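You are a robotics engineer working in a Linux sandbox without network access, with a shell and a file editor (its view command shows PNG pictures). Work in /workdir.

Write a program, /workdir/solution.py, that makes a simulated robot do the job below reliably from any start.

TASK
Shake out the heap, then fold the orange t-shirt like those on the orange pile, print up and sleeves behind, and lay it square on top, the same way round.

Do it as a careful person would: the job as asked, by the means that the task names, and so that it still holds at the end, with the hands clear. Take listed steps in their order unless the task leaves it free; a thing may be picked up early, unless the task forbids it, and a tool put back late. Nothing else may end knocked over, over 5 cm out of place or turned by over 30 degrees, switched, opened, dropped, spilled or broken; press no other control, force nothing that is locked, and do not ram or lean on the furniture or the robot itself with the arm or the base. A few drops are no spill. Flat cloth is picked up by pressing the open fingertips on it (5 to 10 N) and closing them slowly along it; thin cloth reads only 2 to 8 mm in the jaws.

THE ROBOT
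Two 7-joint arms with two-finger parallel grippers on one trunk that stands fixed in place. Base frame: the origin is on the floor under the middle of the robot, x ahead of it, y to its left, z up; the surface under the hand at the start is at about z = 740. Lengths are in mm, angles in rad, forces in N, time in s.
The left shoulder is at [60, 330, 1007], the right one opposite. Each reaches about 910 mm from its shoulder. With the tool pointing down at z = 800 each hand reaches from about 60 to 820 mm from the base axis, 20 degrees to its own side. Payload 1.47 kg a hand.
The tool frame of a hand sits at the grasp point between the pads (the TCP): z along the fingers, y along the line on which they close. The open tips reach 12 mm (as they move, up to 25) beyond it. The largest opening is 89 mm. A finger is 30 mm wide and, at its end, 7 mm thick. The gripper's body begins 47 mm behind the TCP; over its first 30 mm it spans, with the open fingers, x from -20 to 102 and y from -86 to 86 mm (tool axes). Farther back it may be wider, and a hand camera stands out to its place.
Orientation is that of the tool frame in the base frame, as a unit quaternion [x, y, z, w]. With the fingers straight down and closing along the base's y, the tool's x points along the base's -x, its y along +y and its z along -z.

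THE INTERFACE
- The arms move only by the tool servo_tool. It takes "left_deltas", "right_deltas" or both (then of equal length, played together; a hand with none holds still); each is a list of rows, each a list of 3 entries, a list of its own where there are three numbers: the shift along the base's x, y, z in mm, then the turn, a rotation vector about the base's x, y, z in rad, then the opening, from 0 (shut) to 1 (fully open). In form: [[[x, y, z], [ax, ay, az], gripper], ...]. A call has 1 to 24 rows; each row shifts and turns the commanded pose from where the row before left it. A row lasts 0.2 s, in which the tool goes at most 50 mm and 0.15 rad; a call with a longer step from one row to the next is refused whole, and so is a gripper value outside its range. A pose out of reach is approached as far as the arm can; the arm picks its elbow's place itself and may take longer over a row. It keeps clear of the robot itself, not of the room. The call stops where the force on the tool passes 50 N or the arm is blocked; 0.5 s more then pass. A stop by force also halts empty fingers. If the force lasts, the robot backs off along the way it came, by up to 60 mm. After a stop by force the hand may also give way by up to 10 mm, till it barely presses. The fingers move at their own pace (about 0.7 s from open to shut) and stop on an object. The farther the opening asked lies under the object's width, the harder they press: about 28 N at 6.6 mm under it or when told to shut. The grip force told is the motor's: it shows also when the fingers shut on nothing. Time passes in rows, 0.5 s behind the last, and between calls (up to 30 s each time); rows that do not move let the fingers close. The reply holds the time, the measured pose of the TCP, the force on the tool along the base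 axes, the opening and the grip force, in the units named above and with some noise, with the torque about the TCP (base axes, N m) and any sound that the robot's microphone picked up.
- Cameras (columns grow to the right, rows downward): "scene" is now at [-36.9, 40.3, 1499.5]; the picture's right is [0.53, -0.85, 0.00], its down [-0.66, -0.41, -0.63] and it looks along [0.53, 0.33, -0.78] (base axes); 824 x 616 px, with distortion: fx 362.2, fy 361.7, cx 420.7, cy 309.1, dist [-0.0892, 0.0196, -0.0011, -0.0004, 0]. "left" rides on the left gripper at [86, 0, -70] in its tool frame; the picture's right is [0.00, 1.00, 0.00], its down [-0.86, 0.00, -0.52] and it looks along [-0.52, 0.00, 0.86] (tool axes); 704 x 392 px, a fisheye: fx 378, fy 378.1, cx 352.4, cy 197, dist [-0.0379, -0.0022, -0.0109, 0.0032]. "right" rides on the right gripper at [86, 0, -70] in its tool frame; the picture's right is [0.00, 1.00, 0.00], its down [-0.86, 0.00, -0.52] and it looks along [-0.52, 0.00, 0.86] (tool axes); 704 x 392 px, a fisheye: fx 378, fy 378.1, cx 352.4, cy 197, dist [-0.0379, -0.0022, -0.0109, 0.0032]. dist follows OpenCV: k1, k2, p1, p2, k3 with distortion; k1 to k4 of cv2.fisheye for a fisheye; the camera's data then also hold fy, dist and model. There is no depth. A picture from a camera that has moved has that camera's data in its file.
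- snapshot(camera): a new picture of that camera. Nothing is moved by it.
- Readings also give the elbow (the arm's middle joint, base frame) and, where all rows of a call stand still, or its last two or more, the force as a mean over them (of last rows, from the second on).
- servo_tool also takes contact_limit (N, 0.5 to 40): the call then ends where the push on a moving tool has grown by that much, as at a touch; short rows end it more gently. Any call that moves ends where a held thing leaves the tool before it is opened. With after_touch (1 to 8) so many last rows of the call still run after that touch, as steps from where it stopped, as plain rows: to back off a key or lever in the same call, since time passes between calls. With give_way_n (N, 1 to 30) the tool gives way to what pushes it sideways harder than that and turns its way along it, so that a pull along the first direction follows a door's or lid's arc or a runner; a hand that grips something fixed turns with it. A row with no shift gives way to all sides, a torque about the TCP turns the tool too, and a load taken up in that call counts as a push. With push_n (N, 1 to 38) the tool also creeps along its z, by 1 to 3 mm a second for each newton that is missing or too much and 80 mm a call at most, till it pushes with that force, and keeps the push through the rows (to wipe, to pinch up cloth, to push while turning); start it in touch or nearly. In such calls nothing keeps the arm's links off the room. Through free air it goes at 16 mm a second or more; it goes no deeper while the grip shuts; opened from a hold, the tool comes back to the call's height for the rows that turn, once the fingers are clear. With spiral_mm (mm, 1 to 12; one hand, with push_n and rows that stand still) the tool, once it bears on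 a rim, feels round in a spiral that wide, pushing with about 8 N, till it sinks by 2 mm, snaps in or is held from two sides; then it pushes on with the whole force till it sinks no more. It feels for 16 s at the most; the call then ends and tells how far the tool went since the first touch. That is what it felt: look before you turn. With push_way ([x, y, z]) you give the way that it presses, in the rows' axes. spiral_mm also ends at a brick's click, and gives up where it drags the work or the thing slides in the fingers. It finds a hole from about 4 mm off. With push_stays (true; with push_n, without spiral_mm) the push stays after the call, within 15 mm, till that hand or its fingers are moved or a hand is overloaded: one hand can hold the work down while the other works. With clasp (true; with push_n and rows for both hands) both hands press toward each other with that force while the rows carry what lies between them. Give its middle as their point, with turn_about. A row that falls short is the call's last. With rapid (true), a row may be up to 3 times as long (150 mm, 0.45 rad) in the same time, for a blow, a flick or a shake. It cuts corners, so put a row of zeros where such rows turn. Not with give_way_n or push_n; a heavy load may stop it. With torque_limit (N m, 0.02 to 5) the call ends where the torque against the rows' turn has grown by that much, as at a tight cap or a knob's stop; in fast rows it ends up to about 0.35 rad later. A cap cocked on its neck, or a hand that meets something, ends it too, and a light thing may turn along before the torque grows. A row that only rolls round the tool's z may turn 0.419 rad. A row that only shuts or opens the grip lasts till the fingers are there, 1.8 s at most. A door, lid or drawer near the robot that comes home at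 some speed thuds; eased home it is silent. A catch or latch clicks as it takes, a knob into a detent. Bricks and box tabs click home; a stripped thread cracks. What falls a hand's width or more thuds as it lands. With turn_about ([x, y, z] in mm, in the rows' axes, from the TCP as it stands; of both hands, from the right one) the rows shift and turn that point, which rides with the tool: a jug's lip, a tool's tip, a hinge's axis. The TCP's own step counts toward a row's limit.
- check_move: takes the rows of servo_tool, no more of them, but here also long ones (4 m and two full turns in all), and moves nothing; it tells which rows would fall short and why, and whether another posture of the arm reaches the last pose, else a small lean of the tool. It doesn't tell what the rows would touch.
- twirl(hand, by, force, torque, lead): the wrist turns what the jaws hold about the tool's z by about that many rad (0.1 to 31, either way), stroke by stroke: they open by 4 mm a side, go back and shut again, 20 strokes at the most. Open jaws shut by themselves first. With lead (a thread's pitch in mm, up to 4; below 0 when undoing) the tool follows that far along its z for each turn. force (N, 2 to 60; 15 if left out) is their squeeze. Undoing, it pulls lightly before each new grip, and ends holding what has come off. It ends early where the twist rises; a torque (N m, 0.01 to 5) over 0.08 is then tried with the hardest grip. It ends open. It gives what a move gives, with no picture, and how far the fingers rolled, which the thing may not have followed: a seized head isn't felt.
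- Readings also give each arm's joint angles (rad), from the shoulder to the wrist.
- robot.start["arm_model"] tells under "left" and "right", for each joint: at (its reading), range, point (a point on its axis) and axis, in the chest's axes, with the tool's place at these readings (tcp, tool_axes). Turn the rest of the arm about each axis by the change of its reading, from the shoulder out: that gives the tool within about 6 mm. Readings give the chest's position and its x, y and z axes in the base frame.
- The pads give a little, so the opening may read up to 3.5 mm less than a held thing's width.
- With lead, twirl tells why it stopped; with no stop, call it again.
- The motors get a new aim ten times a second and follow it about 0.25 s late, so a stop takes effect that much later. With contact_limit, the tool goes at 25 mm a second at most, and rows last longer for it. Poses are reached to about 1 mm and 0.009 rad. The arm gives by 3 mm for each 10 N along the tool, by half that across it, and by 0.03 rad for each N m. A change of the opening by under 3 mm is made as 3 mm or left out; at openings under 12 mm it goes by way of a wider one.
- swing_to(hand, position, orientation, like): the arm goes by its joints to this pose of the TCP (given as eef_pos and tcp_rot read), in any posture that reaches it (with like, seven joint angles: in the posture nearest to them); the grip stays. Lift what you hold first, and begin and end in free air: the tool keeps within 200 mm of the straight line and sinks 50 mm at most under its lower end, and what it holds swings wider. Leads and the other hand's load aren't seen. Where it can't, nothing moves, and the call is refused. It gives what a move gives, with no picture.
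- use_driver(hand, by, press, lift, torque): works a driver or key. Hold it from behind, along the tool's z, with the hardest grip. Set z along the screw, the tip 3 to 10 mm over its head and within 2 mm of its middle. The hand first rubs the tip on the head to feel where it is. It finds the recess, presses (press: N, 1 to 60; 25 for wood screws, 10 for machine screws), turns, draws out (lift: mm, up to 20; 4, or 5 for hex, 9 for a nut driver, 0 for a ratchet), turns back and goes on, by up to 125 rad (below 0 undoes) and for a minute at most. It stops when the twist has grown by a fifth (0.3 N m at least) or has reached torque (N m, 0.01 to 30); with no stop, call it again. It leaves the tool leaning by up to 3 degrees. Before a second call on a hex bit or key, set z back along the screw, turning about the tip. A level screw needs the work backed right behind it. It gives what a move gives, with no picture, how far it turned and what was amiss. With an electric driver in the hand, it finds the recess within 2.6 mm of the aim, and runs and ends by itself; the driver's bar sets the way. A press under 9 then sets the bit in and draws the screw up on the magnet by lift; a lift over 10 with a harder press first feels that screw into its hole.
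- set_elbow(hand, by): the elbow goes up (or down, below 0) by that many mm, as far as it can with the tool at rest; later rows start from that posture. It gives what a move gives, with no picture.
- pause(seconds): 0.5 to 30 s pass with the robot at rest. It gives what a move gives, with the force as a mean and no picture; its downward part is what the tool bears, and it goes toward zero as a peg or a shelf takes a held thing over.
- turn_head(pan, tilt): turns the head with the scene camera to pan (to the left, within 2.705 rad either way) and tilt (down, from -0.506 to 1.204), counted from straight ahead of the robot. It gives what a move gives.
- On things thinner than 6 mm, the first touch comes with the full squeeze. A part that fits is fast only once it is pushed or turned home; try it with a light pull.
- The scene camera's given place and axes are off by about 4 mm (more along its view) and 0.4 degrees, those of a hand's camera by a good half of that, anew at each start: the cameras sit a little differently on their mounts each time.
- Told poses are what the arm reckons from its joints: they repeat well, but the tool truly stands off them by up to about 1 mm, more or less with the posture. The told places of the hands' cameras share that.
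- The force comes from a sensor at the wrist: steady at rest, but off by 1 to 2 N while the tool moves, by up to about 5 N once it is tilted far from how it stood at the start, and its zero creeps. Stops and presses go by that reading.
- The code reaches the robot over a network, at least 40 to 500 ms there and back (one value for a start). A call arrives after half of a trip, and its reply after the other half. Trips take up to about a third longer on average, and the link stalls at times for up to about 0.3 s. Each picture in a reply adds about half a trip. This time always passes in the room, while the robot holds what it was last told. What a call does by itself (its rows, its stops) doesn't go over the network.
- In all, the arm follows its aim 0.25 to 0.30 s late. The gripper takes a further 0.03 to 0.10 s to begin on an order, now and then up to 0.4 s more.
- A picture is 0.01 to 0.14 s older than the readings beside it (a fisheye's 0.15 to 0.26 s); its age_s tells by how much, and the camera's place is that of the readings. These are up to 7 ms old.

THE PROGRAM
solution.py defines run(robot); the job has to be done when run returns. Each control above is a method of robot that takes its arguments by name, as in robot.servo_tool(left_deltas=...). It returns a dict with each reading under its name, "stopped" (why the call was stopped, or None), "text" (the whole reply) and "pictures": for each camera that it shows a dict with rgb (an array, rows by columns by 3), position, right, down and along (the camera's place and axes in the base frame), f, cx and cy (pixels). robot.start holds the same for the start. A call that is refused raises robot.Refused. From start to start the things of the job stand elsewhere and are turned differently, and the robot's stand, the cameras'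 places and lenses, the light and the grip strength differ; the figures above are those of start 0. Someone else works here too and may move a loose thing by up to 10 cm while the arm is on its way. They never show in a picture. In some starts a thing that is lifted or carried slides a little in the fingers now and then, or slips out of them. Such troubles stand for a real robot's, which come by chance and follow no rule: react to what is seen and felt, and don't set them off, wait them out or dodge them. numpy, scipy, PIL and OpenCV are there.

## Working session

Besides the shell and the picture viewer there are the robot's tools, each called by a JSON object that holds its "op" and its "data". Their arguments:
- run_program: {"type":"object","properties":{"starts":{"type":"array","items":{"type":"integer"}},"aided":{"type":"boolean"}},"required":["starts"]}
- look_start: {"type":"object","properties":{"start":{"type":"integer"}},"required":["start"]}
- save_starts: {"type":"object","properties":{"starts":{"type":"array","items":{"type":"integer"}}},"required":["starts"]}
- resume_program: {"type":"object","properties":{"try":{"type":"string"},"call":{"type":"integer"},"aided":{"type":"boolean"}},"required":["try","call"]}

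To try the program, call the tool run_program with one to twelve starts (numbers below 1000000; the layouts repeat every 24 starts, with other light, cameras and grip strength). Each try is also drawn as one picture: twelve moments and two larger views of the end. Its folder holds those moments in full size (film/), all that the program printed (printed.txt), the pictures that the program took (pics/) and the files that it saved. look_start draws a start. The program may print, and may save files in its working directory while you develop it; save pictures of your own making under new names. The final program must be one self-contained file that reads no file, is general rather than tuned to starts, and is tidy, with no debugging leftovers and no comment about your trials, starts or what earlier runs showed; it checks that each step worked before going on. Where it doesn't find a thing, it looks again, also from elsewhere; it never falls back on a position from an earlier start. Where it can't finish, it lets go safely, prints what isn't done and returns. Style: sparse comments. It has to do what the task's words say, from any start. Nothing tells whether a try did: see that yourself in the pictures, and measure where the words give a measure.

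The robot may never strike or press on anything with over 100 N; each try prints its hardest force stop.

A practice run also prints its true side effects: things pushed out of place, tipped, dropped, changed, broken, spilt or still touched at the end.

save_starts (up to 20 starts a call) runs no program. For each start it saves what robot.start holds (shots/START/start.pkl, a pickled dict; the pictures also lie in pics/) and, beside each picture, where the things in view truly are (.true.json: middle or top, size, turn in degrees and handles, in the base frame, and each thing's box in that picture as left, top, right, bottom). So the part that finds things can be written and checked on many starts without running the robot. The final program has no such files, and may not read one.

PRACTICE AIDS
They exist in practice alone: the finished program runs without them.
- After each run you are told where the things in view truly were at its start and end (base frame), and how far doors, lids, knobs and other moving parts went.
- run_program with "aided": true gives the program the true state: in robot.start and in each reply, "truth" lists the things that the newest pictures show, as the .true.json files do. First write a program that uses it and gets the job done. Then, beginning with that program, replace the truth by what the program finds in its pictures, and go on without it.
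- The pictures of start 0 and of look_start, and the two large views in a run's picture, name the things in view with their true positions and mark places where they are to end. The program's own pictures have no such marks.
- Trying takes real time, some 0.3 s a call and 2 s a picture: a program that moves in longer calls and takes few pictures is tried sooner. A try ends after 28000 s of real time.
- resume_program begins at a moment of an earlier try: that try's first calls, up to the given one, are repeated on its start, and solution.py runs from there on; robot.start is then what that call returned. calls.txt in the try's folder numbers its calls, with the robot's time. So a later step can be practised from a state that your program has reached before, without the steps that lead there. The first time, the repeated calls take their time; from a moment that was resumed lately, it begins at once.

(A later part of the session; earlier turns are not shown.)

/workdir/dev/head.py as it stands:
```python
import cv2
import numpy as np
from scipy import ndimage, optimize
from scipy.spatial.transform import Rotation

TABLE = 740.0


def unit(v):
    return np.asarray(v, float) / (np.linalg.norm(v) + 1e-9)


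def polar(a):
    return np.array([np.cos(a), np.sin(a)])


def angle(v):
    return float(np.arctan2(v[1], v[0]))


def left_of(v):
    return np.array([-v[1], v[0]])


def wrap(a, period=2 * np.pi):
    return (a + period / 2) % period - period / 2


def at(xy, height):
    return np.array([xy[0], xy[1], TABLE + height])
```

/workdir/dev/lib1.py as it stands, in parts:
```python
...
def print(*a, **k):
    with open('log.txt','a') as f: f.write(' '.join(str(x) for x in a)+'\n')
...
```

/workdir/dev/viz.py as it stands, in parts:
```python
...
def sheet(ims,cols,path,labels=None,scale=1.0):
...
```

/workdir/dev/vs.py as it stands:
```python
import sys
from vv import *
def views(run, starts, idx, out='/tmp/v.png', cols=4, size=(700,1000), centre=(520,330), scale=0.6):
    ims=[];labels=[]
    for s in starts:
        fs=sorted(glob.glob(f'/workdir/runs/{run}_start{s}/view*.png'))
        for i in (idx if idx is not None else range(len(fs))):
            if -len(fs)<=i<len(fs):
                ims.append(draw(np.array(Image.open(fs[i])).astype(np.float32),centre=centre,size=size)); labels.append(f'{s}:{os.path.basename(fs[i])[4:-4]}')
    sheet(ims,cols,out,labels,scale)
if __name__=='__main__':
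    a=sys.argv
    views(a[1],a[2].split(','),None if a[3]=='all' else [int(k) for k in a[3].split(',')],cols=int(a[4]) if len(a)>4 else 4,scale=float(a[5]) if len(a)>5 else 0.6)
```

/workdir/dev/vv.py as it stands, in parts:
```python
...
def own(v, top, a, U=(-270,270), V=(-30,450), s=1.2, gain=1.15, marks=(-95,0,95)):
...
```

{"op": "run_program", "data": {"starts": [0,1,2,4,5,6,7,10,11,13,18,23], "aided": true}}

```text
start 0: the program ran to its end; ended at 169 s after 84 calls; force stops 0; side effects: none; picture: runs/012_start0/film.png
truly, at the start (base frame, mm): orange t-shirt middle [441.0, 376.0, 772.0], its own corners (two of the hem, then the upper outer ends) [[438.0, 438.0, 742.0], [438.0, 389.0, 741.0], [345.0, 344.0, 741.0], [512.0, 424.0, 741.0]], the middle of its top edge [420.0, 288.0, 744.0], 20% lying open; folded orange t-shirt middle [353.0, 34.0, 771.0], turned -83.0 degrees; folded orange t-shirt middle [365.0, 43.0, 750.0], turned -85.0 degrees; card tray middle [615.0, -45.0, 762.0], turned -90.0 degrees; preamp leaflet middle [824.0, 130.0, 873.0], turned -90.0 degrees; earplug case middle [380.0, -295.0, 749.0], turned -2.0 degrees
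truly, at the end (base frame, mm): orange t-shirt middle [385.0, 533.0, 755.0], its own corners (two of the hem, then the upper outer ends) [[383.0, 746.0, 751.0], [380.0, 700.0, 742.0], [428.0, 417.0, 742.0], [491.0, 435.0, 748.0]], the middle of its top edge [302.0, 349.0, 751.0], 35% lying open; earplug case middle [380.0, -295.0, 749.0], turned -2.0 degrees; harmonica middle [265.0, -375.0, 749.0], turned -87.0 degrees; valve carton middle [340.0, -385.0, 752.0], turned -94.0 degrees; pick tin middle [418.0, -390.0, 749.0], turned -85.0 degrees; folded orange t-shirt middle [353.0, 34.0, 771.0], turned -83.0 degrees; guitar tuner middle [497.0, -385.0, 748.0], turned -93.0 degrees; folded orange t-shirt middle [365.0, 43.0, 750.0], turned -85.0 degrees; blue box inner wall middle [390.0, -501.0, 741.0], turned to -0.0 degrees (shut 90.0, open 0.0); blue box wall top middle [390.0, -530.0, 741.0], turned to -0.0 degrees (shut 90.0, open 0.0); blue box right front ear middle [267.0, -561.0, 741.0], turned to -0.0 degrees (shut 90.0, open 0.0); blue box front wall middle [390.0, -560.0, 741.0], turned to -0.0 degrees (shut 90.0, open 0.0)
truly, parts that move: blue box inner wall turns from 90 (shut) to 0 (open) degrees: -0 at the start, -0 to -0 on the way, -0 at the end; blue box wall top turns from 90 (shut) to 0 (open) degrees: -0 at the start, -0 to -0 on the way, -0 at the end; blue box right front ear turns from 90 (shut) to 0 (open) degrees: -0 at the start, -0 to -0 on the way, -0 at the end; blue box front wall turns from 90 (shut) to 0 (open) degrees: -0 at the start, -0 to -0 on the way, -0 at the end

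start 1: the program ran to its end; ended at 186 s after 87 calls; force stops 0; side effects: none; picture: runs/012_start1/film.png
truly, at the start (base frame, mm): orange t-shirt middle [419.0, 384.0, 772.0], its own corners (two of the hem, then the upper outer ends) [[422.0, 322.0, 742.0], [421.0, 371.0, 741.0], [515.0, 416.0, 741.0], [348.0, 337.0, 741.0]], the middle of its top edge [440.0, 473.0, 744.0], 20% lying open; folded orange t-shirt middle [356.0, 15.0, 771.0], turned -94.0 degrees; folded orange t-shirt middle [366.0, 14.0, 750.0], turned -97.0 degrees; card tray middle [615.0, -45.0, 762.0], turned -90.0 degrees
truly, at the end (base frame, mm): orange t-shirt middle [387.0, 546.0, 748.0], its own corners (two of the hem, then the upper outer ends) [[290.0, 454.0, 747.0], [376.0, 726.0, 751.0], [375.0, 747.0, 767.0], [351.0, 298.0, 749.0]], the middle of its top edge [268.0, 538.0, 742.0], 54% lying open; earplug case middle [380.0, -295.0, 749.0], turned -2.0 degrees; harmonica middle [265.0, -375.0, 749.0], turned -87.0 degrees; valve carton middle [340.0, -385.0, 752.0], turned -94.0 degrees; pick tin middle [418.0, -390.0, 749.0], turned -85.0 degrees; folded orange t-shirt middle [356.0, 15.0, 771.0], turned -94.0 degrees; guitar tuner middle [497.0, -385.0, 748.0], turned -93.0 degrees; folded orange t-shirt middle [366.0, 14.0, 750.0], turned -97.0 degrees; blue box inner wall middle [390.0, -501.0, 741.0], turned to -0.0 degrees (shut 90.0, open 0.0); blue box wall top middle [390.0, -530.0, 741.0], turned to -0.0 degrees (shut 90.0, open 0.0); blue box right front ear middle [267.0, -561.0, 741.0], turned to -0.0 degrees (shut 90.0, open 0.0); blue box front wall middle [390.0, -560.0, 741.0], turned to -0.0 degrees (shut 90.0, open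 0.0)
truly, parts that move: blue box inner wall turns from 90 (shut) to 0 (open) degrees: -0 at the start, -0 to -0 on the way, -0 at the end; blue box wall top turns from 90 (shut) to 0 (open) degrees: -0 at the start, -0 to -0 on the way, -0 at the end; blue box right front ear turns from 90 (shut) to 0 (open) degrees: -0 at the start, -0 to -0 on the way, -0 at the end; blue box front wall turns from 90 (shut) to 0 (open) degrees: -0 at the start, -0 to -0 on the way, -0 at the end

start 2: the program ran to its end; ended at 235 s after 134 calls; force stops 0; side effects: none; picture: runs/012_start2/film.png
truly, at the start (base frame, mm): orange t-shirt middle [469.0, 434.0, 772.0], its own corners (two of the hem, then the upper outer ends) [[472.0, 372.0, 742.0], [472.0, 421.0, 741.0], [565.0, 466.0, 741.0], [398.0, 386.0, 741.0]], the middle of its top edge [490.0, 522.0, 744.0], 20% lying open; folded orange t-shirt middle [387.0, 42.0, 771.0], turned -88.0 degrees; folded orange t-shirt middle [398.0, 47.0, 750.0], turned -90.0 degrees; card tray middle [660.0, 10.0, 762.0], turned -88.0 degrees; earplug case middle [430.0, -245.0, 749.0], turned -2.0 degrees
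truly, at the end (base frame, mm): orange t-shirt middle [469.0, 402.0, 749.0], its own corners (two of the hem, then the upper outer ends) [[681.0, 458.0, 742.0], [635.0, 305.0, 769.0], [376.0, 414.0, 782.0], [400.0, 461.0, 762.0]], the middle of its top edge [278.0, 438.0, 742.0], 49% lying open; harmonica middle [315.0, -325.0, 749.0], turned -87.0 degrees; valve carton middle [390.0, -335.0, 752.0], turned -94.0 degrees; earplug case middle [430.0, -245.0, 749.0], turned -2.0 degrees; pick tin middle [468.0, -340.0, 749.0], turned -85.0 degrees; folded orange t-shirt middle [387.0, 42.0, 771.0], turned -88.0 degrees; blue box inner wall middle [440.0, -451.0, 741.0], turned to -0.0 degrees (shut 90.0, open 0.0); folded orange t-shirt middle [398.0, 47.0, 750.0], turned -90.0 degrees; guitar tuner middle [547.0, -335.0, 748.0], turned -93.0 degrees; blue box right front ear middle [317.0, -511.0, 741.0], turned to -0.0 degrees (shut 90.0, open 0.0); blue box wall top middle [440.0, -480.0, 741.0], turned to -0.0 degrees (shut 90.0, open 0.0); blue box front wall middle [440.0, -510.0, 741.0], turned to -0.0 degrees (shut 90.0, open 0.0)
truly, parts that move: blue box inner wall turns from 90 (shut) to 0 (open) degrees: -0 at the start, -0 to -0 on the way, -0 at the end; blue box right front ear turns from 90 (shut) to 0 (open) degrees: -0 at the start, -0 to -0 on the way, -0 at the end; blue box wall top turns from 90 (shut) to 0 (open) degrees: -0 at the start, -0 to -0 on the way, -0 at the end; blue box front wall turns from 90 (shut) to 0 (open) degrees: -0 at the start, -0 to -0 on the way, -0 at the end

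start 4: the program ran to its end; ended at 215 s after 104 calls; force stops 0; side effects: none; picture: runs/012_start4/film.png
truly, at the start (base frame, mm): orange t-shirt middle [419.0, 434.0, 772.0], its own corners (two of the hem, then the upper outer ends) [[422.0, 372.0, 742.0], [422.0, 421.0, 741.0], [515.0, 466.0, 741.0], [348.0, 386.0, 741.0]], the middle of its top edge [440.0, 522.0, 744.0], 20% lying open; folded orange t-shirt middle [326.0, 1.0, 771.0], turned -89.0 degrees; folded orange t-shirt middle [336.0, 4.0, 750.0], turned -92.0 degrees; card tray middle [600.0, 26.0, 762.0], turned -90.0 degrees; earplug case middle [380.0, -245.0, 749.0], turned -2.0 degrees; preamp leaflet middle [824.0, 180.0, 873.0], turned -90.0 degrees
truly, at the end (base frame, mm): orange t-shirt middle [310.0, 23.0, 789.0], its own corners (two of the hem, then the upper outer ends) [[383.0, 141.0, 742.0], [393.0, -45.0, 788.0], [311.0, -34.0, 792.0], [296.0, 59.0, 789.0]], the middle of its top edge [425.0, 1.0, 783.0], 32% lying open; earplug case middle [380.0, -245.0, 749.0], turned -2.0 degrees; harmonica middle [265.0, -325.0, 749.0], turned -87.0 degrees; valve carton middle [340.0, -335.0, 752.0], turned -94.0 degrees; pick tin middle [418.0, -340.0, 749.0], turned -85.0 degrees; guitar tuner middle [497.0, -335.0, 748.0], turned -93.0 degrees; folded orange t-shirt middle [326.0, 1.0, 771.0], turned -89.0 degrees; blue box inner wall middle [390.0, -451.0, 741.0], turned to -0.0 degrees (shut 90.0, open 0.0); folded orange t-shirt middle [336.0, 4.0, 750.0], turned -92.0 degrees; blue box wall top middle [390.0, -480.0, 741.0], turned to -0.0 degrees (shut 90.0, open 0.0); blue box right front ear middle [267.0, -511.0, 741.0], turned to -0.0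 degrees (shut 90.0, open 0.0); blue box front wall middle [390.0, -510.0, 741.0], turned to -0.0 degrees (shut 90.0, open 0.0)
truly, parts that move: blue box inner wall turns from 90 (shut) to 0 (open) degrees: -0 at the start, -0 to -0 on the way, -0 at the end; blue box wall top turns from 90 (shut) to 0 (open) degrees: -0 at the start, -0 to -0 on the way, -0 at the end; blue box right front ear turns from 90 (shut) to 0 (open) degrees: -0 at the start, -0 to -0 on the way, -0 at the end; blue box front wall turns from 90 (shut) to 0 (open) degrees: -0 at the start, -0 to -0 on the way, -0 at the end

start 5: the program ran to its end; ended at 196 s after 94 calls; force stops 0; side effects: none; picture: runs/012_start5/film.png
truly, at the start (base frame, mm): orange t-shirt middle [569.0, 334.0, 772.0], its own corners (two of the hem, then the upper outer ends) [[572.0, 272.0, 742.0], [571.0, 321.0, 741.0], [665.0, 366.0, 741.0], [498.0, 287.0, 741.0]], the middle of its top edge [590.0, 423.0, 744.0], 20% lying open; folded orange t-shirt middle [504.0, -46.0, 771.0], turned -87.0 degrees; folded orange t-shirt middle [515.0, -41.0, 750.0], turned -90.0 degrees
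truly, at the end (base frame, mm): orange t-shirt middle [519.0, 526.0, 752.0], its own corners (two of the hem, then the upper outer ends) [[554.0, 573.0, 742.0], [562.0, 631.0, 758.0], [601.0, 701.0, 749.0], [485.0, 290.0, 741.0]], the middle of its top edge [590.0, 512.0, 744.0], 41% lying open; harmonica middle [415.0, -425.0, 749.0], turned -87.0 degrees; folded orange t-shirt middle [504.0, -46.0, 771.0], turned -87.0 degrees; earplug case middle [530.0, -345.0, 749.0], turned -2.0 degrees; folded orange t-shirt middle [515.0, -41.0, 750.0], turned -90.0 degrees; valve carton middle [490.0, -435.0, 752.0], turned -94.0 degrees; pick tin middle [568.0, -440.0, 749.0], turned -85.0 degrees

start 6: the program ran to its end; ended at 229 s after 110 calls; force stops 0; side effects: none; picture: runs/012_start6/film.png
truly, at the start (base frame, mm): orange t-shirt middle [519.0, 434.0, 772.0], its own corners (two of the hem, then the upper outer ends) [[522.0, 372.0, 742.0], [521.0, 421.0, 741.0], [615.0, 466.0, 741.0], [448.0, 387.0, 741.0]], the middle of its top edge [540.0, 523.0, 744.0], 20% lying open; folded orange t-shirt middle [442.0, 63.0, 771.0], turned -82.0 degrees; folded orange t-shirt middle [454.0, 73.0, 750.0], turned -85.0 degrees; earplug case middle [480.0, -245.0, 749.0], turned -2.0 degrees; card tray middle [712.0, -8.0, 762.0], turned -89.0 degrees
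truly, at the end (base frame, mm): orange t-shirt middle [528.0, 446.0, 748.0], its own corners (two of the hem, then the upper outer ends) [[762.0, 508.0, 754.0], [692.0, 317.0, 750.0], [424.0, 497.0, 760.0], [430.0, 457.0, 760.0]], the middle of its top edge [333.0, 464.0, 742.0], 54% lying open; harmonica middle [365.0, -325.0, 749.0], turned -87.0 degrees; valve carton middle [440.0, -335.0, 752.0], turned -94.0 degrees; earplug case middle [480.0, -245.0, 749.0], turned -2.0 degrees; folded orange t-shirt middle [442.0, 63.0, 771.0], turned -82.0 degrees; pick tin middle [518.0, -340.0, 749.0], turned -85.0 degrees; folded orange t-shirt middle [454.0, 73.0, 750.0], turned -85.0 degrees; blue box right front ear middle [367.0, -511.0, 741.0], turned to -0.0 degrees (shut 90.0, open 0.0); blue box inner wall middle [490.0, -451.0, 741.0], turned to -0.0 degrees (shut 90.0, open 0.0); blue box wall top middle [490.0, -480.0, 741.0], turned to -0.0 degrees (shut 90.0, open 0.0); guitar tuner middle [597.0, -335.0, 748.0], turned -93.0 degrees; blue box front wall middle [490.0, -510.0, 741.0], turned to -0.0 degrees (shut 90.0, open 0.0)
truly, parts that move: blue box right front ear turns from 90 (shut) to 0 (open) degrees: -0 at the start, -0 to -0 on the way, -0 at the end; blue box inner wall turns from 90 (shut) to 0 (open) degrees: -0 at the start, -0 to -0 on the way, -0 at the end; blue box wall top turns from 90 (shut) to 0 (open) degrees: -0 at the start, -0 to -0 on the way, -0 at the end; blue box front wall turns from 90 (shut) to 0 (open) degrees: -0 at the start, -0 to -0 on the way, -0 at the end

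start 7: the program ran to its end; ended at 221 s after 128 calls; force stops 0; side effects: none; picture: runs/012_start7/film.png
truly, at the start (base frame, mm): orange t-shirt middle [469.0, 434.0, 772.0], its own corners (two of the hem, then the upper outer ends) [[472.0, 372.0, 742.0], [471.0, 421.0, 741.0], [565.0, 466.0, 741.0], [398.0, 387.0, 741.0]], the middle of its top edge [490.0, 523.0, 744.0], 20% lying open; folded orange t-shirt middle [404.0, 36.0, 771.0], turned -96.0 degrees; folded orange t-shirt middle [413.0, 34.0, 750.0], turned -98.0 degrees; card tray middle [665.0, 5.0, 762.0], turned -90.0 degrees; earplug case middle [430.0, -245.0, 749.0], turned -2.0 degrees
truly, at the end (base frame, mm): orange t-shirt middle [461.0, 442.0, 749.0], its own corners (two of the hem, then the upper outer ends) [[716.0, 482.0, 750.0], [584.0, 373.0, 757.0], [408.0, 418.0, 756.0], [388.0, 470.0, 760.0]], the middle of its top edge [283.0, 495.0, 742.0], 52% lying open; harmonica middle [315.0, -325.0, 749.0], turned -87.0 degrees; valve carton middle [390.0, -335.0, 752.0], turned -94.0 degrees; earplug case middle [430.0, -245.0, 749.0], turned -2.0 degrees; pick tin middle [468.0, -340.0, 749.0], turned -85.0 degrees; folded orange t-shirt middle [404.0, 36.0, 771.0], turned -96.0 degrees; blue box inner wall middle [440.0, -451.0, 741.0], turned to -0.0 degrees (shut 90.0, open 0.0); folded orange t-shirt middle [413.0, 34.0, 750.0], turned -98.0 degrees; guitar tuner middle [547.0, -335.0, 748.0], turned -93.0 degrees; blue box right front ear middle [317.0, -511.0, 741.0], turned to -0.0 degrees (shut 90.0, open 0.0); blue box wall top middle [440.0, -480.0, 741.0], turned to -0.0 degrees (shut 90.0, open 0.0); blue box front wall middle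 [440.0, -510.0, 741.0], turned to -0.0 degrees (shut 90.0, open 0.0)
truly, parts that move: blue box inner wall turns from 90 (shut) to 0 (open) degrees: -0 at the start, -0 to -0 on the way, -0 at the end; blue box right front ear turns from 90 (shut) to 0 (open) degrees: -0 at the start, -0 to -0 on the way, -0 at the end; blue box wall top turns from 90 (shut) to 0 (open) degrees: -0 at the start, -0 to -0 on the way, -0 at the end; blue box front wall turns from 90 (shut) to 0 (open) degrees: -0 at the start, -0 to -0 on the way, -0 at the end

start 10: the program ran to its end; ended at 184 s after 91 calls; force stops 0; side effects: none; picture: runs/012_start10/film.png
truly, at the start (base frame, mm): orange t-shirt middle [519.0, 334.0, 772.0], its own corners (two of the hem, then the upper outer ends) [[522.0, 272.0, 742.0], [521.0, 321.0, 741.0], [615.0, 366.0, 741.0], [448.0, 287.0, 741.0]], the middle of its top edge [540.0, 423.0, 744.0], 20% lying open; folded orange t-shirt middle [448.0, -48.0, 771.0], turned -79.0 degrees; folded orange t-shirt middle [458.0, -36.0, 750.0], turned -81.0 degrees; card tray middle [715.0, -95.0, 762.0], turned -90.0 degrees; earplug case middle [480.0, -345.0, 749.0], turned -2.0 degrees
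truly, at the end (base frame, mm): orange t-shirt middle [513.0, 330.0, 747.0], its own corners (two of the hem, then the upper outer ends) [[716.0, 461.0, 742.0], [729.0, 189.0, 742.0], [404.0, 134.0, 741.0], [404.0, 514.0, 741.0]], the middle of its top edge [342.0, 345.0, 742.0], 84% lying open; harmonica middle [365.0, -425.0, 749.0], turned -87.0 degrees; earplug case middle [480.0, -345.0, 749.0], turned -2.0 degrees; folded orange t-shirt middle [448.0, -48.0, 771.0], turned -79.0 degrees; valve carton middle [440.0, -435.0, 752.0], turned -94.0 degrees; folded orange t-shirt middle [458.0, -36.0, 750.0], turned -81.0 degrees; pick tin middle [518.0, -440.0, 749.0], turned -85.0 degrees

start 11: the program ran to its end; ended at 276 s after 142 calls; force stops 0; side effects: none; picture: runs/012_start11/film.png
truly, at the start (base frame, mm): orange t-shirt middle [419.0, 434.0, 772.0], its own corners (two of the hem, then the upper outer ends) [[422.0, 372.0, 742.0], [421.0, 421.0, 741.0], [515.0, 466.0, 741.0], [348.0, 387.0, 741.0]], the middle of its top edge [440.0, 523.0, 744.0], 20% lying open; folded orange t-shirt middle [355.0, 47.0, 771.0], turned -88.0 degrees; folded orange t-shirt middle [365.0, 52.0, 750.0], turned -91.0 degrees; card tray middle [615.0, 5.0, 762.0], turned -90.0 degrees
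truly, at the end (base frame, mm): orange t-shirt middle [339.0, 44.0, 794.0], its own corners (two of the hem, then the upper outer ends) [[418.0, 155.0, 772.0], [418.0, -13.0, 788.0], [362.0, 0.0, 790.0], [298.0, 79.0, 786.0]], the middle of its top edge [439.0, 26.0, 786.0], 31% lying open; earplug case middle [380.0, -245.0, 749.0], turned -2.0 degrees; harmonica middle [265.0, -325.0, 749.0], turned -87.0 degrees; valve carton middle [340.0, -335.0, 752.0], turned -94.0 degrees; pick tin middle [418.0, -340.0, 749.0], turned -85.0 degrees; guitar tuner middle [497.0, -335.0, 748.0], turned -93.0 degrees; folded orange t-shirt middle [355.0, 47.0, 771.0], turned -88.0 degrees; blue box inner wall middle [390.0, -451.0, 741.0], turned to -0.0 degrees (shut 90.0, open 0.0); folded orange t-shirt middle [365.0, 52.0, 750.0], turned -91.0 degrees; blue box wall top middle [390.0, -480.0, 741.0], turned to -0.0 degrees (shut 90.0, open 0.0); blue box right front ear middle [267.0, -511.0, 741.0], turned to -0.0 degrees (shut 90.0, open 0.0); blue box front wall middle [390.0, -510.0, 741.0], turned to -0.0 degrees (shut 90.0, open 0.0)
truly, parts that move: blue box inner wall turns from 90 (shut) to 0 (open) degrees: -0 at the start, -0 to -0 on the way, -0 at the end; blue box wall top turns from 90 (shut) to 0 (open) degrees: -0 at the start, -0 to -0 on the way, -0 at the end; blue box right front ear turns from 90 (shut) to 0 (open) degrees: -0 at the start, -0 to -0 on the way, -0 at the end; blue box front wall turns from 90 (shut) to 0 (open) degrees: -0 at the start, -0 to -0 on the way, -0 at the end

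start 13: the program ran to its end; ended at 167 s after 104 calls; force stops 0; side effects: none; picture: runs/012_start13/film.png
truly, at the start (base frame, mm): orange t-shirt middle [469.0, 334.0, 772.0], its own corners (two of the hem, then the upper outer ends) [[472.0, 272.0, 742.0], [471.0, 321.0, 741.0], [565.0, 366.0, 741.0], [398.0, 287.0, 741.0]], the middle of its top edge [490.0, 423.0, 744.0], 20% lying open; folded orange t-shirt middle [392.0, -78.0, 771.0], turned -84.0 degrees; folded orange t-shirt middle [404.0, -69.0, 750.0], turned -86.0 degrees; card tray middle [665.0, -95.0, 762.0], turned -90.0 degrees
truly, at the end (base frame, mm): orange t-shirt middle [366.0, -102.0, 787.0], its own corners (two of the hem, then the upper outer ends) [[432.0, 27.0, 782.0], [429.0, -173.0, 743.0], [332.0, -203.0, 746.0], [304.0, 21.0, 741.0]], the middle of its top edge [480.0, -85.0, 788.0], 35% lying open; folded orange t-shirt middle [392.0, -78.0, 771.0], turned -84.0 degrees; earplug case middle [430.0, -345.0, 749.0], turned -2.0 degrees; harmonica middle [315.0, -425.0, 749.0], turned -87.0 degrees; valve carton middle [390.0, -435.0, 752.0], turned -94.0 degrees; folded orange t-shirt middle [404.0, -69.0, 750.0], turned -86.0 degrees; pick tin middle [468.0, -440.0, 749.0], turned -85.0 degrees; guitar tuner middle [547.0, -435.0, 748.0], turned -93.0 degrees
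truly, parts that move: blue box inner wall turns from 90 (shut) to 0 (open) degrees: -0 at the start, -0 to -0 on the way, -0 at the end

start 18: the program ran to its end; ended at 246 s after 131 calls; force stops 0; side effects: none; picture: runs/012_start18/film.png
truly, at the start (base frame, mm): orange t-shirt middle [469.0, 384.0, 772.0], its own corners (two of the hem, then the upper outer ends) [[472.0, 322.0, 742.0], [471.0, 371.0, 741.0], [565.0, 416.0, 741.0], [398.0, 337.0, 741.0]], the middle of its top edge [490.0, 473.0, 744.0], 20% lying open; folded orange t-shirt middle [403.0, -64.0, 771.0], turned -86.0 degrees; folded orange t-shirt middle [415.0, -57.0, 750.0], turned -88.0 degrees
truly, at the end (base frame, mm): orange t-shirt middle [453.0, 295.0, 750.0], its own corners (two of the hem, then the upper outer ends) [[593.0, 276.0, 760.0], [669.0, 185.0, 760.0], [378.0, 332.0, 782.0], [359.0, 329.0, 779.0]], the middle of its top edge [268.0, 314.0, 742.0], 49% lying open; harmonica middle [315.0, -375.0, 749.0], turned -87.0 degrees; earplug case middle [430.0, -295.0, 749.0], turned -2.0 degrees; valve carton middle [390.0, -385.0, 752.0], turned -94.0 degrees; folded orange t-shirt middle [403.0, -64.0, 771.0], turned -86.0 degrees; folded orange t-shirt middle [415.0, -57.0, 750.0], turned -88.0 degrees; pick tin middle [468.0, -390.0, 749.0], turned -85.0 degrees; guitar tuner middle [547.0, -385.0, 748.0], turned -93.0 degrees; blue box inner wall middle [440.0, -501.0, 741.0], turned to -0.0 degrees (shut 90.0, open 0.0); blue box right front ear middle [317.0, -561.0, 741.0], turned to -0.0 degrees (shut 90.0, open 0.0); blue box wall top middle [440.0, -530.0, 741.0], turned to -0.0 degrees (shut 90.0, open 0.0)
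truly, parts that move: blue box inner wall turns from 90 (shut) to 0 (open) degrees: -0 at the start, -0 to -0 on the way, -0 at the end; blue box right front ear turns from 90 (shut) to 0 (open) degrees: -0 at the start, -0 to -0 on the way, -0 at the end; blue box wall top turns from 90 (shut) to 0 (open) degrees: -0 at the start, -0 to -0 on the way, -0 at the end

start 23: the program ran to its end; ended at 191 s after 93 calls; force stops 0; side effects: none; picture: runs/012_start23/film.png
truly, at the start (base frame, mm): orange t-shirt middle [491.0, 426.0, 772.0], its own corners (two of the hem, then the upper outer ends) [[488.0, 488.0, 742.0], [488.0, 439.0, 741.0], [395.0, 394.0, 741.0], [562.0, 474.0, 741.0]], the middle of its top edge [470.0, 338.0, 744.0], 20% lying open; folded orange t-shirt middle [405.0, 9.0, 771.0], turned -92.0 degrees; folded orange t-shirt middle [415.0, 11.0, 750.0], turned -94.0 degrees; card tray middle [665.0, 5.0, 762.0], turned -90.0 degrees; earplug case middle [430.0, -245.0, 749.0], turned -2.0 degrees; preamp leaflet middle [874.0, 180.0, 873.0], turned -90.0 degrees
truly, at the end (base frame, mm): orange t-shirt middle [437.0, 496.0, 753.0], its own corners (two of the hem, then the upper outer ends) [[433.0, 764.0, 755.0], [411.0, 564.0, 741.0], [464.0, 269.0, 752.0], [461.0, 499.0, 741.0]], the middle of its top edge [503.0, 393.0, 752.0], 43% lying open; harmonica middle [315.0, -325.0, 749.0], turned -87.0 degrees; valve carton middle [390.0, -335.0, 752.0], turned -94.0 degrees; earplug case middle [430.0, -245.0, 749.0], turned -2.0 degrees; pick tin middle [468.0, -340.0, 749.0], turned -85.0 degrees; folded orange t-shirt middle [405.0, 9.0, 771.0], turned -92.0 degrees; blue box inner wall middle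 [440.0, -451.0, 741.0], turned to -0.0 degrees (shut 90.0, open 0.0); folded orange t-shirt middle [415.0, 11.0, 750.0], turned -94.0 degrees; guitar tuner middle [547.0, -335.0, 748.0], turned -93.0 degrees; blue box right front ear middle [317.0, -511.0, 741.0], turned to -0.0 degrees (shut 90.0, open 0.0); blue box wall top middle [440.0, -480.0, 741.0], turned to -0.0 degrees (shut 90.0, open 0.0); blue box front wall middle [440.0, -510.0, 741.0], turned to -0.0 degrees (shut 90.0, open 0.0)
truly, parts that move: blue box inner wall turns from 90 (shut) to 0 (open) degrees: -0 at the start, -0 to -0 on the way, -0 at the end; blue box right front ear turns from 90 (shut) to 0 (open) degrees: -0 at the start, -0 to -0 on the way, -0 at the end; blue box wall top turns from 90 (shut) to 0 (open) degrees: -0 at the start, -0 to -0 on the way, -0 at the end; blue box front wall turns from 90 (shut) to 0 (open) degrees: -0 at the start, -0 to -0 on the way, -0 at the end
```

```bash
cd /workdir/runs; cat > ../dev/steps.py <<'E'
import sys,re,glob
run=sys.argv[1]
for d in sorted(glob.glob(f'/workdir/runs/{run}_start*'),key=lambda d:int(d.split('start')[-1])):
    out=[]
    for l in open(d+'/log.txt'):
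        w=l.split()
        if w[1]=='truth' and w[2]!='photo': out.append(w[2][:4])
        elif w[1]=='TROUBLE': out.append('!'+' '.join(w[2:9]))
        elif w[1]=='early': out.append('e'+w[2][0])
        elif w[1] in('fold','drape'): out.append(w[1][0].upper())
    print(d.split('start')[-1],' '.join(out))
E
python3 ../dev/steps.py 012; grep -h -B1 "squeeze \[" 012_start{1,5,13}/log.txt | cut -d' ' -f2- | tr '\n' ';' | cut -c1-900; echo;  grep -h -B1 "squeeze \[" 012_start{2,6,11}/log.txt | cut -d' ' -f2- | tr '\n' ';' | cut -c1-900; cd ../dev; python3 vs.py 012 0,1,5,10,23 1,2,3,4,5,6,7 7 0.4
```

```text
0 heap hang diag hang !stopped in row 7 (left hand): the lost hang !stopped in row 1 (left hand): the lost end
1 heap hang diag hang diag hang eT !stopped in row 1 (left hand): the lost end
2 heap hang diag shou F F F F !the pinch is empty end
4 heap hang diag shou F F F F D end
5 heap hang eT diag hang diag hang diag end
6 heap hang diag shou F F F F !the pinch is empty end
7 heap hang diag shou F F F F D !stopped in row 2 (left hand): the end
10 heap hang eT diag hang diag hang diag end
11 heap hang diag shou F F F F D end
13 heap hang diag shou F F F F D end
18 heap hang diag shou F F F F !the pinch is empty end
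23 heap hang eF diag hang eT diag hang !the pinch is empty lost end
pinch [[3.2 21.9] [5.2 7.5]];squeeze [[5.2 3.8]];--;pinch [[4 23.3] [3.2 8.8]];squeeze [[2.4 22.6]];--;pinch [[4 5.8]];squeeze [[3.2 22.9]];--;pinch [[2.8 23.5] [4.4 5]];squeeze [[4 4.2]];

pinch [[6.5 3.5]];squeeze [[3.4 28.2]];--;pinch [[6.5 6]];squeeze [[4.2 27.9]];--;pinch [[7.6 4]];squeeze [[4.9 7.5]];--;pinch [[6.1 4.2]];squeeze [[4.9 6.7]];--;pinch [[6.5 2.8]];squeeze [[4.6 27.8]];--;pinch [[0.8 0] [4.2 10.4]];squeeze [[0 22.6] [4.9 3.8]];--;pinch [[4.1 9.2]];squeeze [[3.5 28.1]];--;pinch [[5.9 3.8] [2.4 26.8]];squeeze [[3.5 8.6]];--;pinch [[6.8 3.9]];squeeze [[5.1 5.5]];--;pinch [[6.8 2.9]];squeeze [[4.3 6.5]];--;pinch [[4.3 7.6]];squeeze [[3.5 28]];--;pinch [[2.4 4.2] [2.4 11.3]];squeeze [[0 0.3] [2.7 5.1]];--;pinch [[3.7 5.1]];squeeze [[4.1 3.8]];--;pinch [[3.1 27.6] [4.8 7.5]];squeeze [[4.1 28.1]];--;pinch [[6.8 5.8]];squeeze [[4.4 28.4]];--;pinch [[6.5 4.7]];squeeze [[4.8 27.6]];--;pinch [[6.1 3.6]];squeeze [[4.1 28.1]];--;pinch [[2.7 4.8] [3.7 7.5]];squeeze [[2 27.8] [2.7 27.9]];
```

View /tmp/v.png

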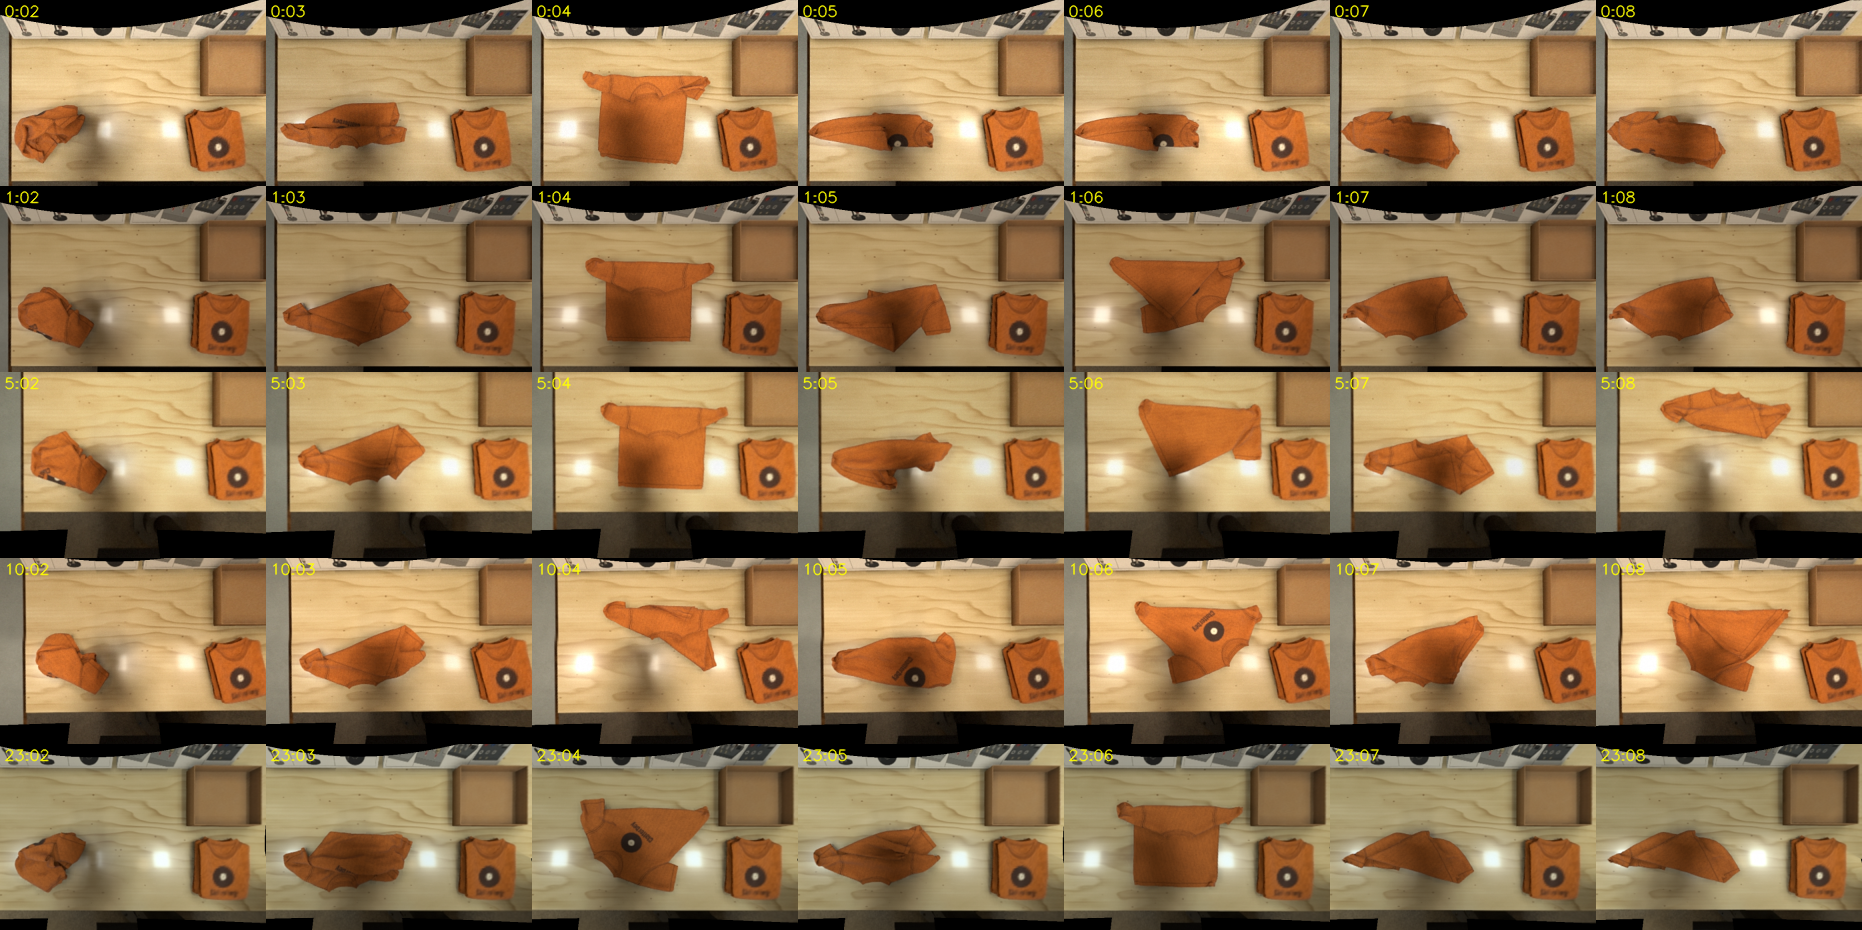

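```bash
cd /workdir/dev; cat > vf.py <<'E'
import sys
from vv import *
def rows(run,starts,pick=None,s=2.4,U=(-270,270),out='/tmp/v.png'):
    R=[]
    for st in starts:
        d=f'/workdir/runs/{run}_start{st}'; n=0; seq=[]; top=None
        for l in open(d+'/log.txt'):
            w=l.replace('[',' ').replace(']',' ').split()
            if w[1]=='view': n=int(w[2])
            if w[1]=='flat': seq=[n]; a=float(w[-1]); top=None
            if w[1]=='edges':
                seq.append(n)
                if top is None: top=(float(w[3]),float(w[4]))
        if top is None: continue
        if pick: seq=[seq[k] for k in pick if -len(seq)<=k<len(seq)]
        ims=[own(f'{d}/view{k:02d}.png',top,a,U=U,s=s) for k in seq]
        for im,k in zip(ims,seq): cv2.putText(im,f'{st}:{k}',(2,12),0,0.4,(255,255,0),1)
        R.append(ims)
    c=max(len(r) for r in R)
    sheet([im for r in R for im in r+[np.zeros_like(r[0])]*(c-len(r))],c,out)
if __name__=='__main__':
    rows(sys.argv[1],sys.argv[2].split(','),[int(k) for k in sys.argv[3].split(',')] if len(sys.argv)>3 and sys.argv[3]!='all' else None, float(sys.argv[4]) if len(sys.argv)>4 else 2.4)
E
python3 vf.py 012 2,4,6,7,11,13,18 0,-5,-4,-3,-2,-1 2.2; grep -h "^[0-9/]* P " ../runs/012_start{2,4,6,7,11,13,18}/log.txt | cut -c1-22
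```

```text
0/0 P {'hold': 91, 'cr
0/0 P {'hold': 130, 'c
0/0 P {'hold': 130, 'c
0/0 P {'hold': 91, 'cr
0/0 P {'hold': 91, 'cr
0/0 P {'hold': 130, 'c
0/0 P {'hold': 91, 'cr
```

View /tmp/v.png

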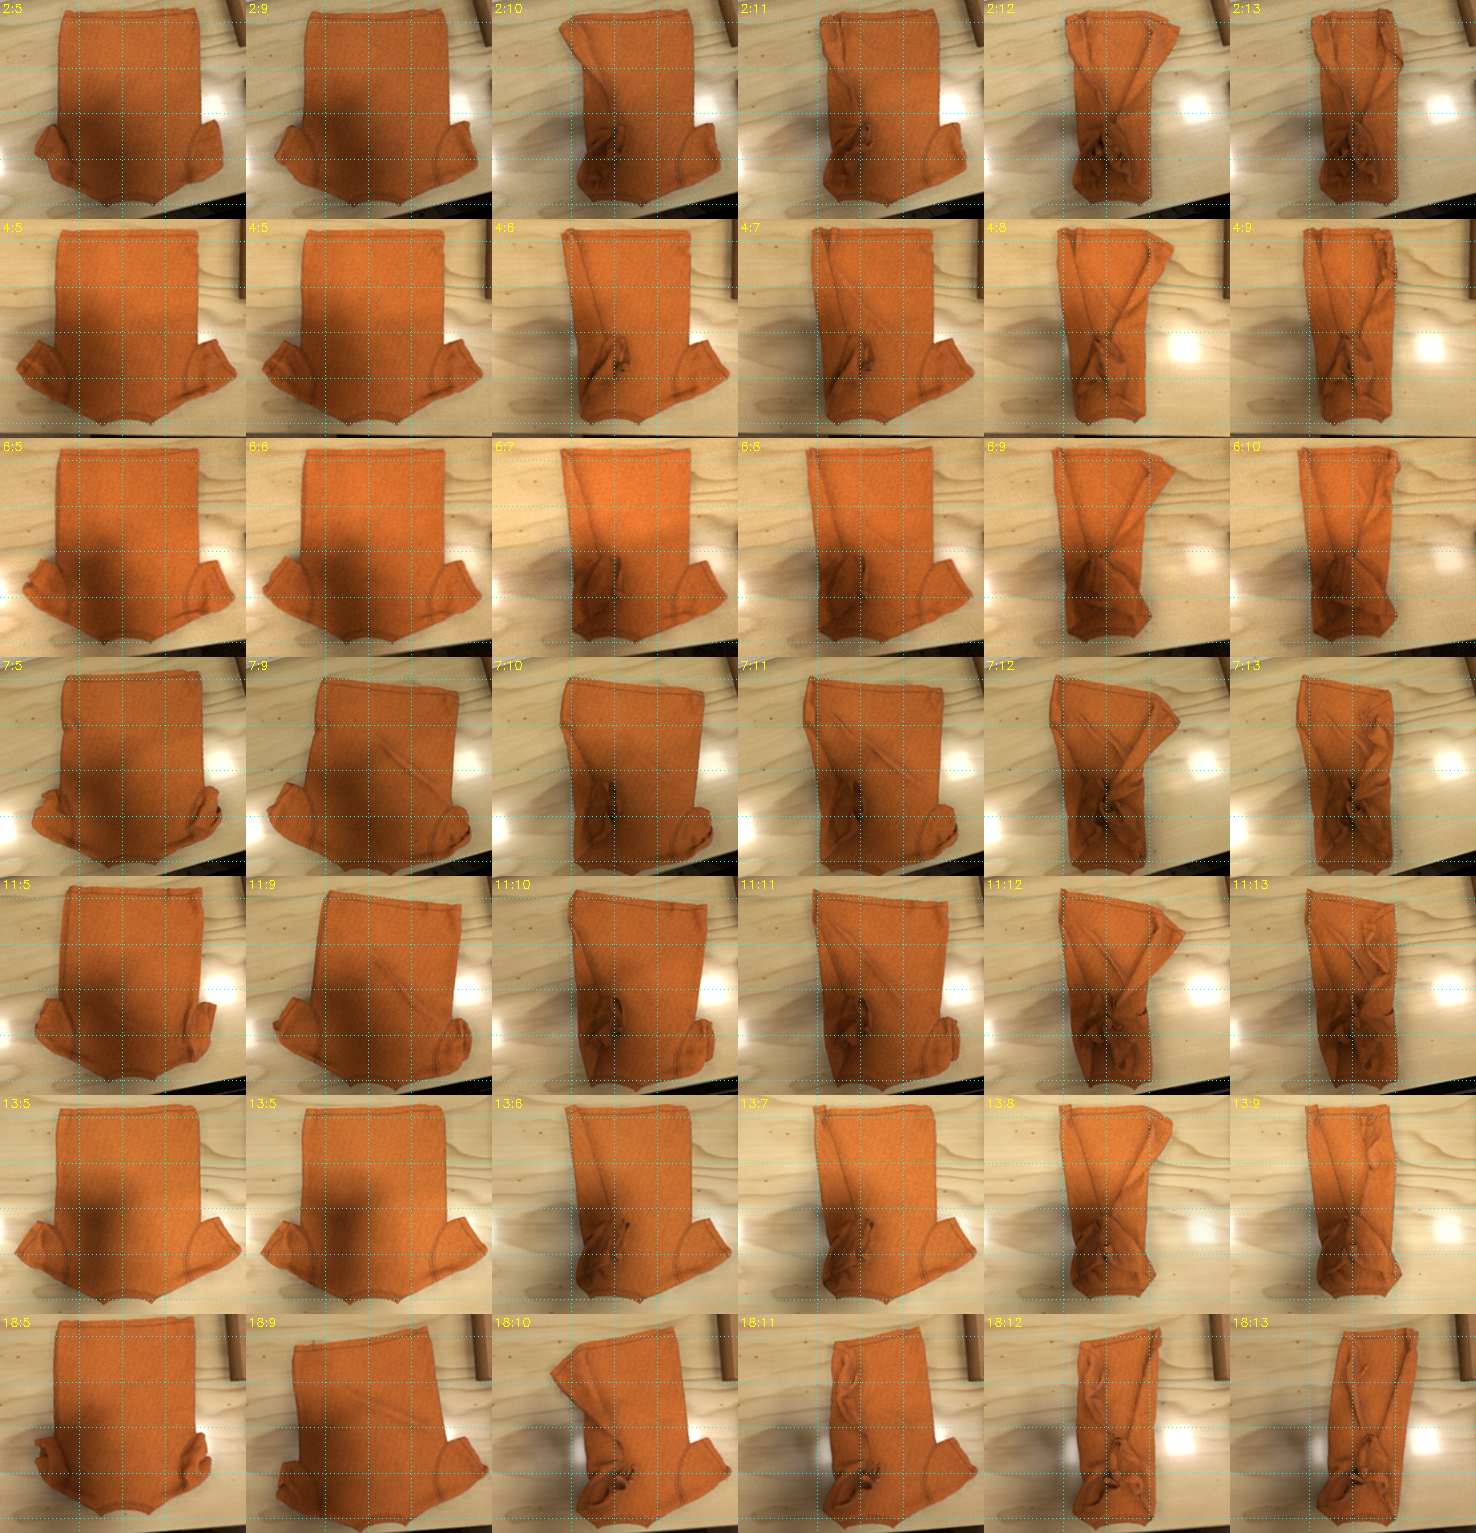

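```bash
cd /workdir/runs; cat > ../dev/pin.py <<'E'
import sys,re,glob
for d in sys.argv[1:]:
    L=[l for l in open(f'/workdir/runs/{d}/calls.log')]
    rec=[]
    for l in L:
        t=float(l.split()[0]); hs=re.findall(r'\| (\w) \[([^\]]*)\] q \[([^\]]*)\] F \[([^\]]*)\] w ([-\d.]+) g ([-\d.]+)',l)
        rec.append((t,[(h,[int(a) for a in p.split()],[float(a) for a in f.split(',')],float(w),float(g)) for h,p,q,f,w,g in hs],l.split(' g ')[-1].split(' ',1)[-1].strip()))
    out=[]
    for a,b in zip(rec,rec[1:]):
        for x,y in zip(a[1],b[1]):
            if x[3]>30 and y[3]<12: out.append(f"{y[0]}@{b[0]:.0f} {b[0]-a[0]:.1f}s z{x[1][2]}>{y[1][2]} F{x[2][2]:.0f}>{y[2][2]:.0f} w{y[3]} g{y[4]:.0f}")
        if b[2]: out.append('STOP '+b[2][:90])
    print(d,' | '.join(out))
E
python3 ../dev/pin.py 012_start{2,6,7,18,0,1,23}
```

```text
012_start2 l@10 1.4s z810>808 F1>0 w7.2 g7 | l@31 2.0s z770>767 F0>8 w3.0 g28 | l@53 2.1s z769>767 F0>5 w2.7 g28 | r@53 2.1s z772>770 F2>7 w4.2 g28 | l@76 2.1s z769>767 F0>6 w3.0 g28 | r@76 2.1s z774>771 F0>7 w2.7 g28 | l@97 2.1s z771>769 F-0>6 w6.5 g4 | l@111 2.1s z770>768 F0>5 w6.5 g6 | l@124 2.0s z772>769 F0>6 w7.6 g4 | l@141 2.0s z771>768 F0>8 w6.1 g4 | l@161 2.0s z768>768 F1>5 w3.0 g28 | l@175 2.4s z769>767 F0>8 w3.4 g28 | l@186 2.1s z769>767 F0>5 w4.2 g22 | l@201 2.0s z768>767 F0>6 w6.5 g3 | l@220 2.0s z775>770 F0>6 w0.8 g0 | r@220 2.0s z776>771 F0>6 w4.2 g10
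012_start6 l@11 1.6s z809>809 F0>0 w6.8 g6 | l@35 2.2s z769>767 F1>8 w4.1 g9 | l@62 2.2s z769>767 F0>6 w2.7 g28 | r@62 2.2s z773>770 F-2>7 w3.2 g28 | l@84 2.2s z766>767 F6>7 w5.9 g4 | r@84 2.2s z770>770 F1>6 w2.4 g27 | l@114 2.3s z770>767 F0>4 w3.2 g27 | l@128 2.3s z768>767 F0>6 w6.8 g4 | l@152 2.2s z769>768 F0>7 w6.8 g3 | l@173 2.2s z769>767 F0>6 w4.1 g27 | l@190 2.3s z769>768 F0>7 w4.3 g8 | l@212 2.2s z774>770 F0>8 w2.4 g4 | r@212 2.2s z775>770 F-1>5 w2.4 g11
012_start7 l@10 1.4s z809>809 F1>1 w7.1 g5 | l@33 2.1s z770>768 F0>7 w2.8 g28 | l@56 2.1s z769>768 F0>6 w2.8 g28 | r@56 2.1s z773>770 F1>7 w3.6 g28 | l@80 2.1s z769>768 F-0>7 w3.2 g28 | r@80 2.1s z772>771 F0>6 w2.4 g28 | l@101 2.1s z772>768 F0>6 w4.1 g28 | l@113 2.1s z769>769 F0>6 w6.0 g5 | l@124 2.1s z772>769 F0>7 w3.6 g28 | l@136 2.1s z771>769 F0>7 w6.4 g4 | l@149 2.1s z768>768 F0>6 w6.4 g4 | l@164 2.2s z769>768 F0>6 w6.0 g5 | l@178 2.1s z769>768 F0>7 w4.8 g19 | l@192 2.1s z769>768 F0>6 w3.6 g28 | l@213 2.1s z775>771 F0>6 w3.6 g8 | r@213 2.1s z776>774 F0>7 w4.1 g27 | STOP stopped in row 2 (left hand): the arm was blocked (arm near the other arm); the commanded 
012_start18 l@11 1.6s z809>809 F0>0 w7.1 g6 | l@34 2.2s z770>768 F0>5 w2.4 g27 | l@58 2.2s z770>767 F0>6 w2.4 g27 | r@58 2.2s z774>769 F-1>7 w2.8 g27 | l@81 2.2s z769>767 F0>6 w3.2 g27 | r@81 2.2s z773>770 F-0>7 w2.8 g27 | l@104 2.2s z772>768 F0>5 w2.8 g27 | l@119 2.2s z771>768 F0>6 w4.1 g27 | l@131 2.2s z772>768 F0>6 w6.0 g19 | l@144 2.2s z771>767 F0>6 w3.2 g27 | l@156 2.2s z769>767 F-0>6 w3.6 g27 | l@173 2.3s z768>767 F0>6 w4.8 g4 | l@194 2.4s z769>767 F0>6 w6.0 g4 | l@217 2.1s z770>767 F0>6 w3.2 g26 | l@236 2.1s z775>770 F0>7 w1.5 g3 | r@236 2.1s z774>771 F-0>7 w5.2 g17
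012_start0 l@35 2.2s z773>773 F7>7 w3.1 g28 | l@60 2.3s z769>769 F1>6 w5.5 g4 | r@60 2.3s z773>768 F0>6 w3.5 g8 | l@81 2.3s z770>767 F0>6 w3.1 g28 | STOP stopped in row 7 (left hand): the arm was blocked (arm near the other arm); the commanded  | l@114 2.3s z770>769 F2>6 w6.6 g4 | STOP stopped in row 1 (left hand): the arm was blocked (arm near the other arm); the commanded  | l@152 2.3s z771>769 F2>6 w3.1 g28
012_start1 l@12 1.7s z809>809 F0>1 w6.1 g8 | l@36 2.2s z770>767 F-0>6 w2.7 g28 | l@61 2.3s z770>767 F0>6 w3.0 g28 | r@61 2.3s z772>770 F0>7 w2.3 g28 | l@84 2.3s z771>767 F0>6 w3.0 g28 | l@108 2.3s z768>767 F0>7 w3.0 g28 | r@108 2.3s z769>767 F0>7 w3.4 g27 | l@132 2.3s z770>769 F1>7 w5.3 g17 | STOP stopped in row 1 (left hand): the arm was blocked (arm near the other arm); the commanded  | l@168 2.3s z770>769 F0>8 w4.2 g28
012_start23 l@10 1.3s z809>809 F0>0 w6.8 g5 | l@30 2.0s z771>769 F2>6 w2.5 g12 | l@59 2.0s z770>766 F0>7 w3.6 g28 | r@59 2.0s z773>770 F0>7 w3.6 g8 | l@84 2.0s z770>766 F-0>7 w3.2 g28 | l@105 2.0s z770>766 F-0>6 w3.2 g28 | r@105 2.0s z774>771 F-0>6 w5.5 g3 | l@131 2.0s z770>768 F-0>6 w4.0 g17 | l@157 2.0s z805>795 F-0>-0 w0.0 g23 | r@157 2.0s z841>830 F-1>-1 w0.0 g23 | l@168 2.0s z770>767 F1>7 w4.0 g8
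```

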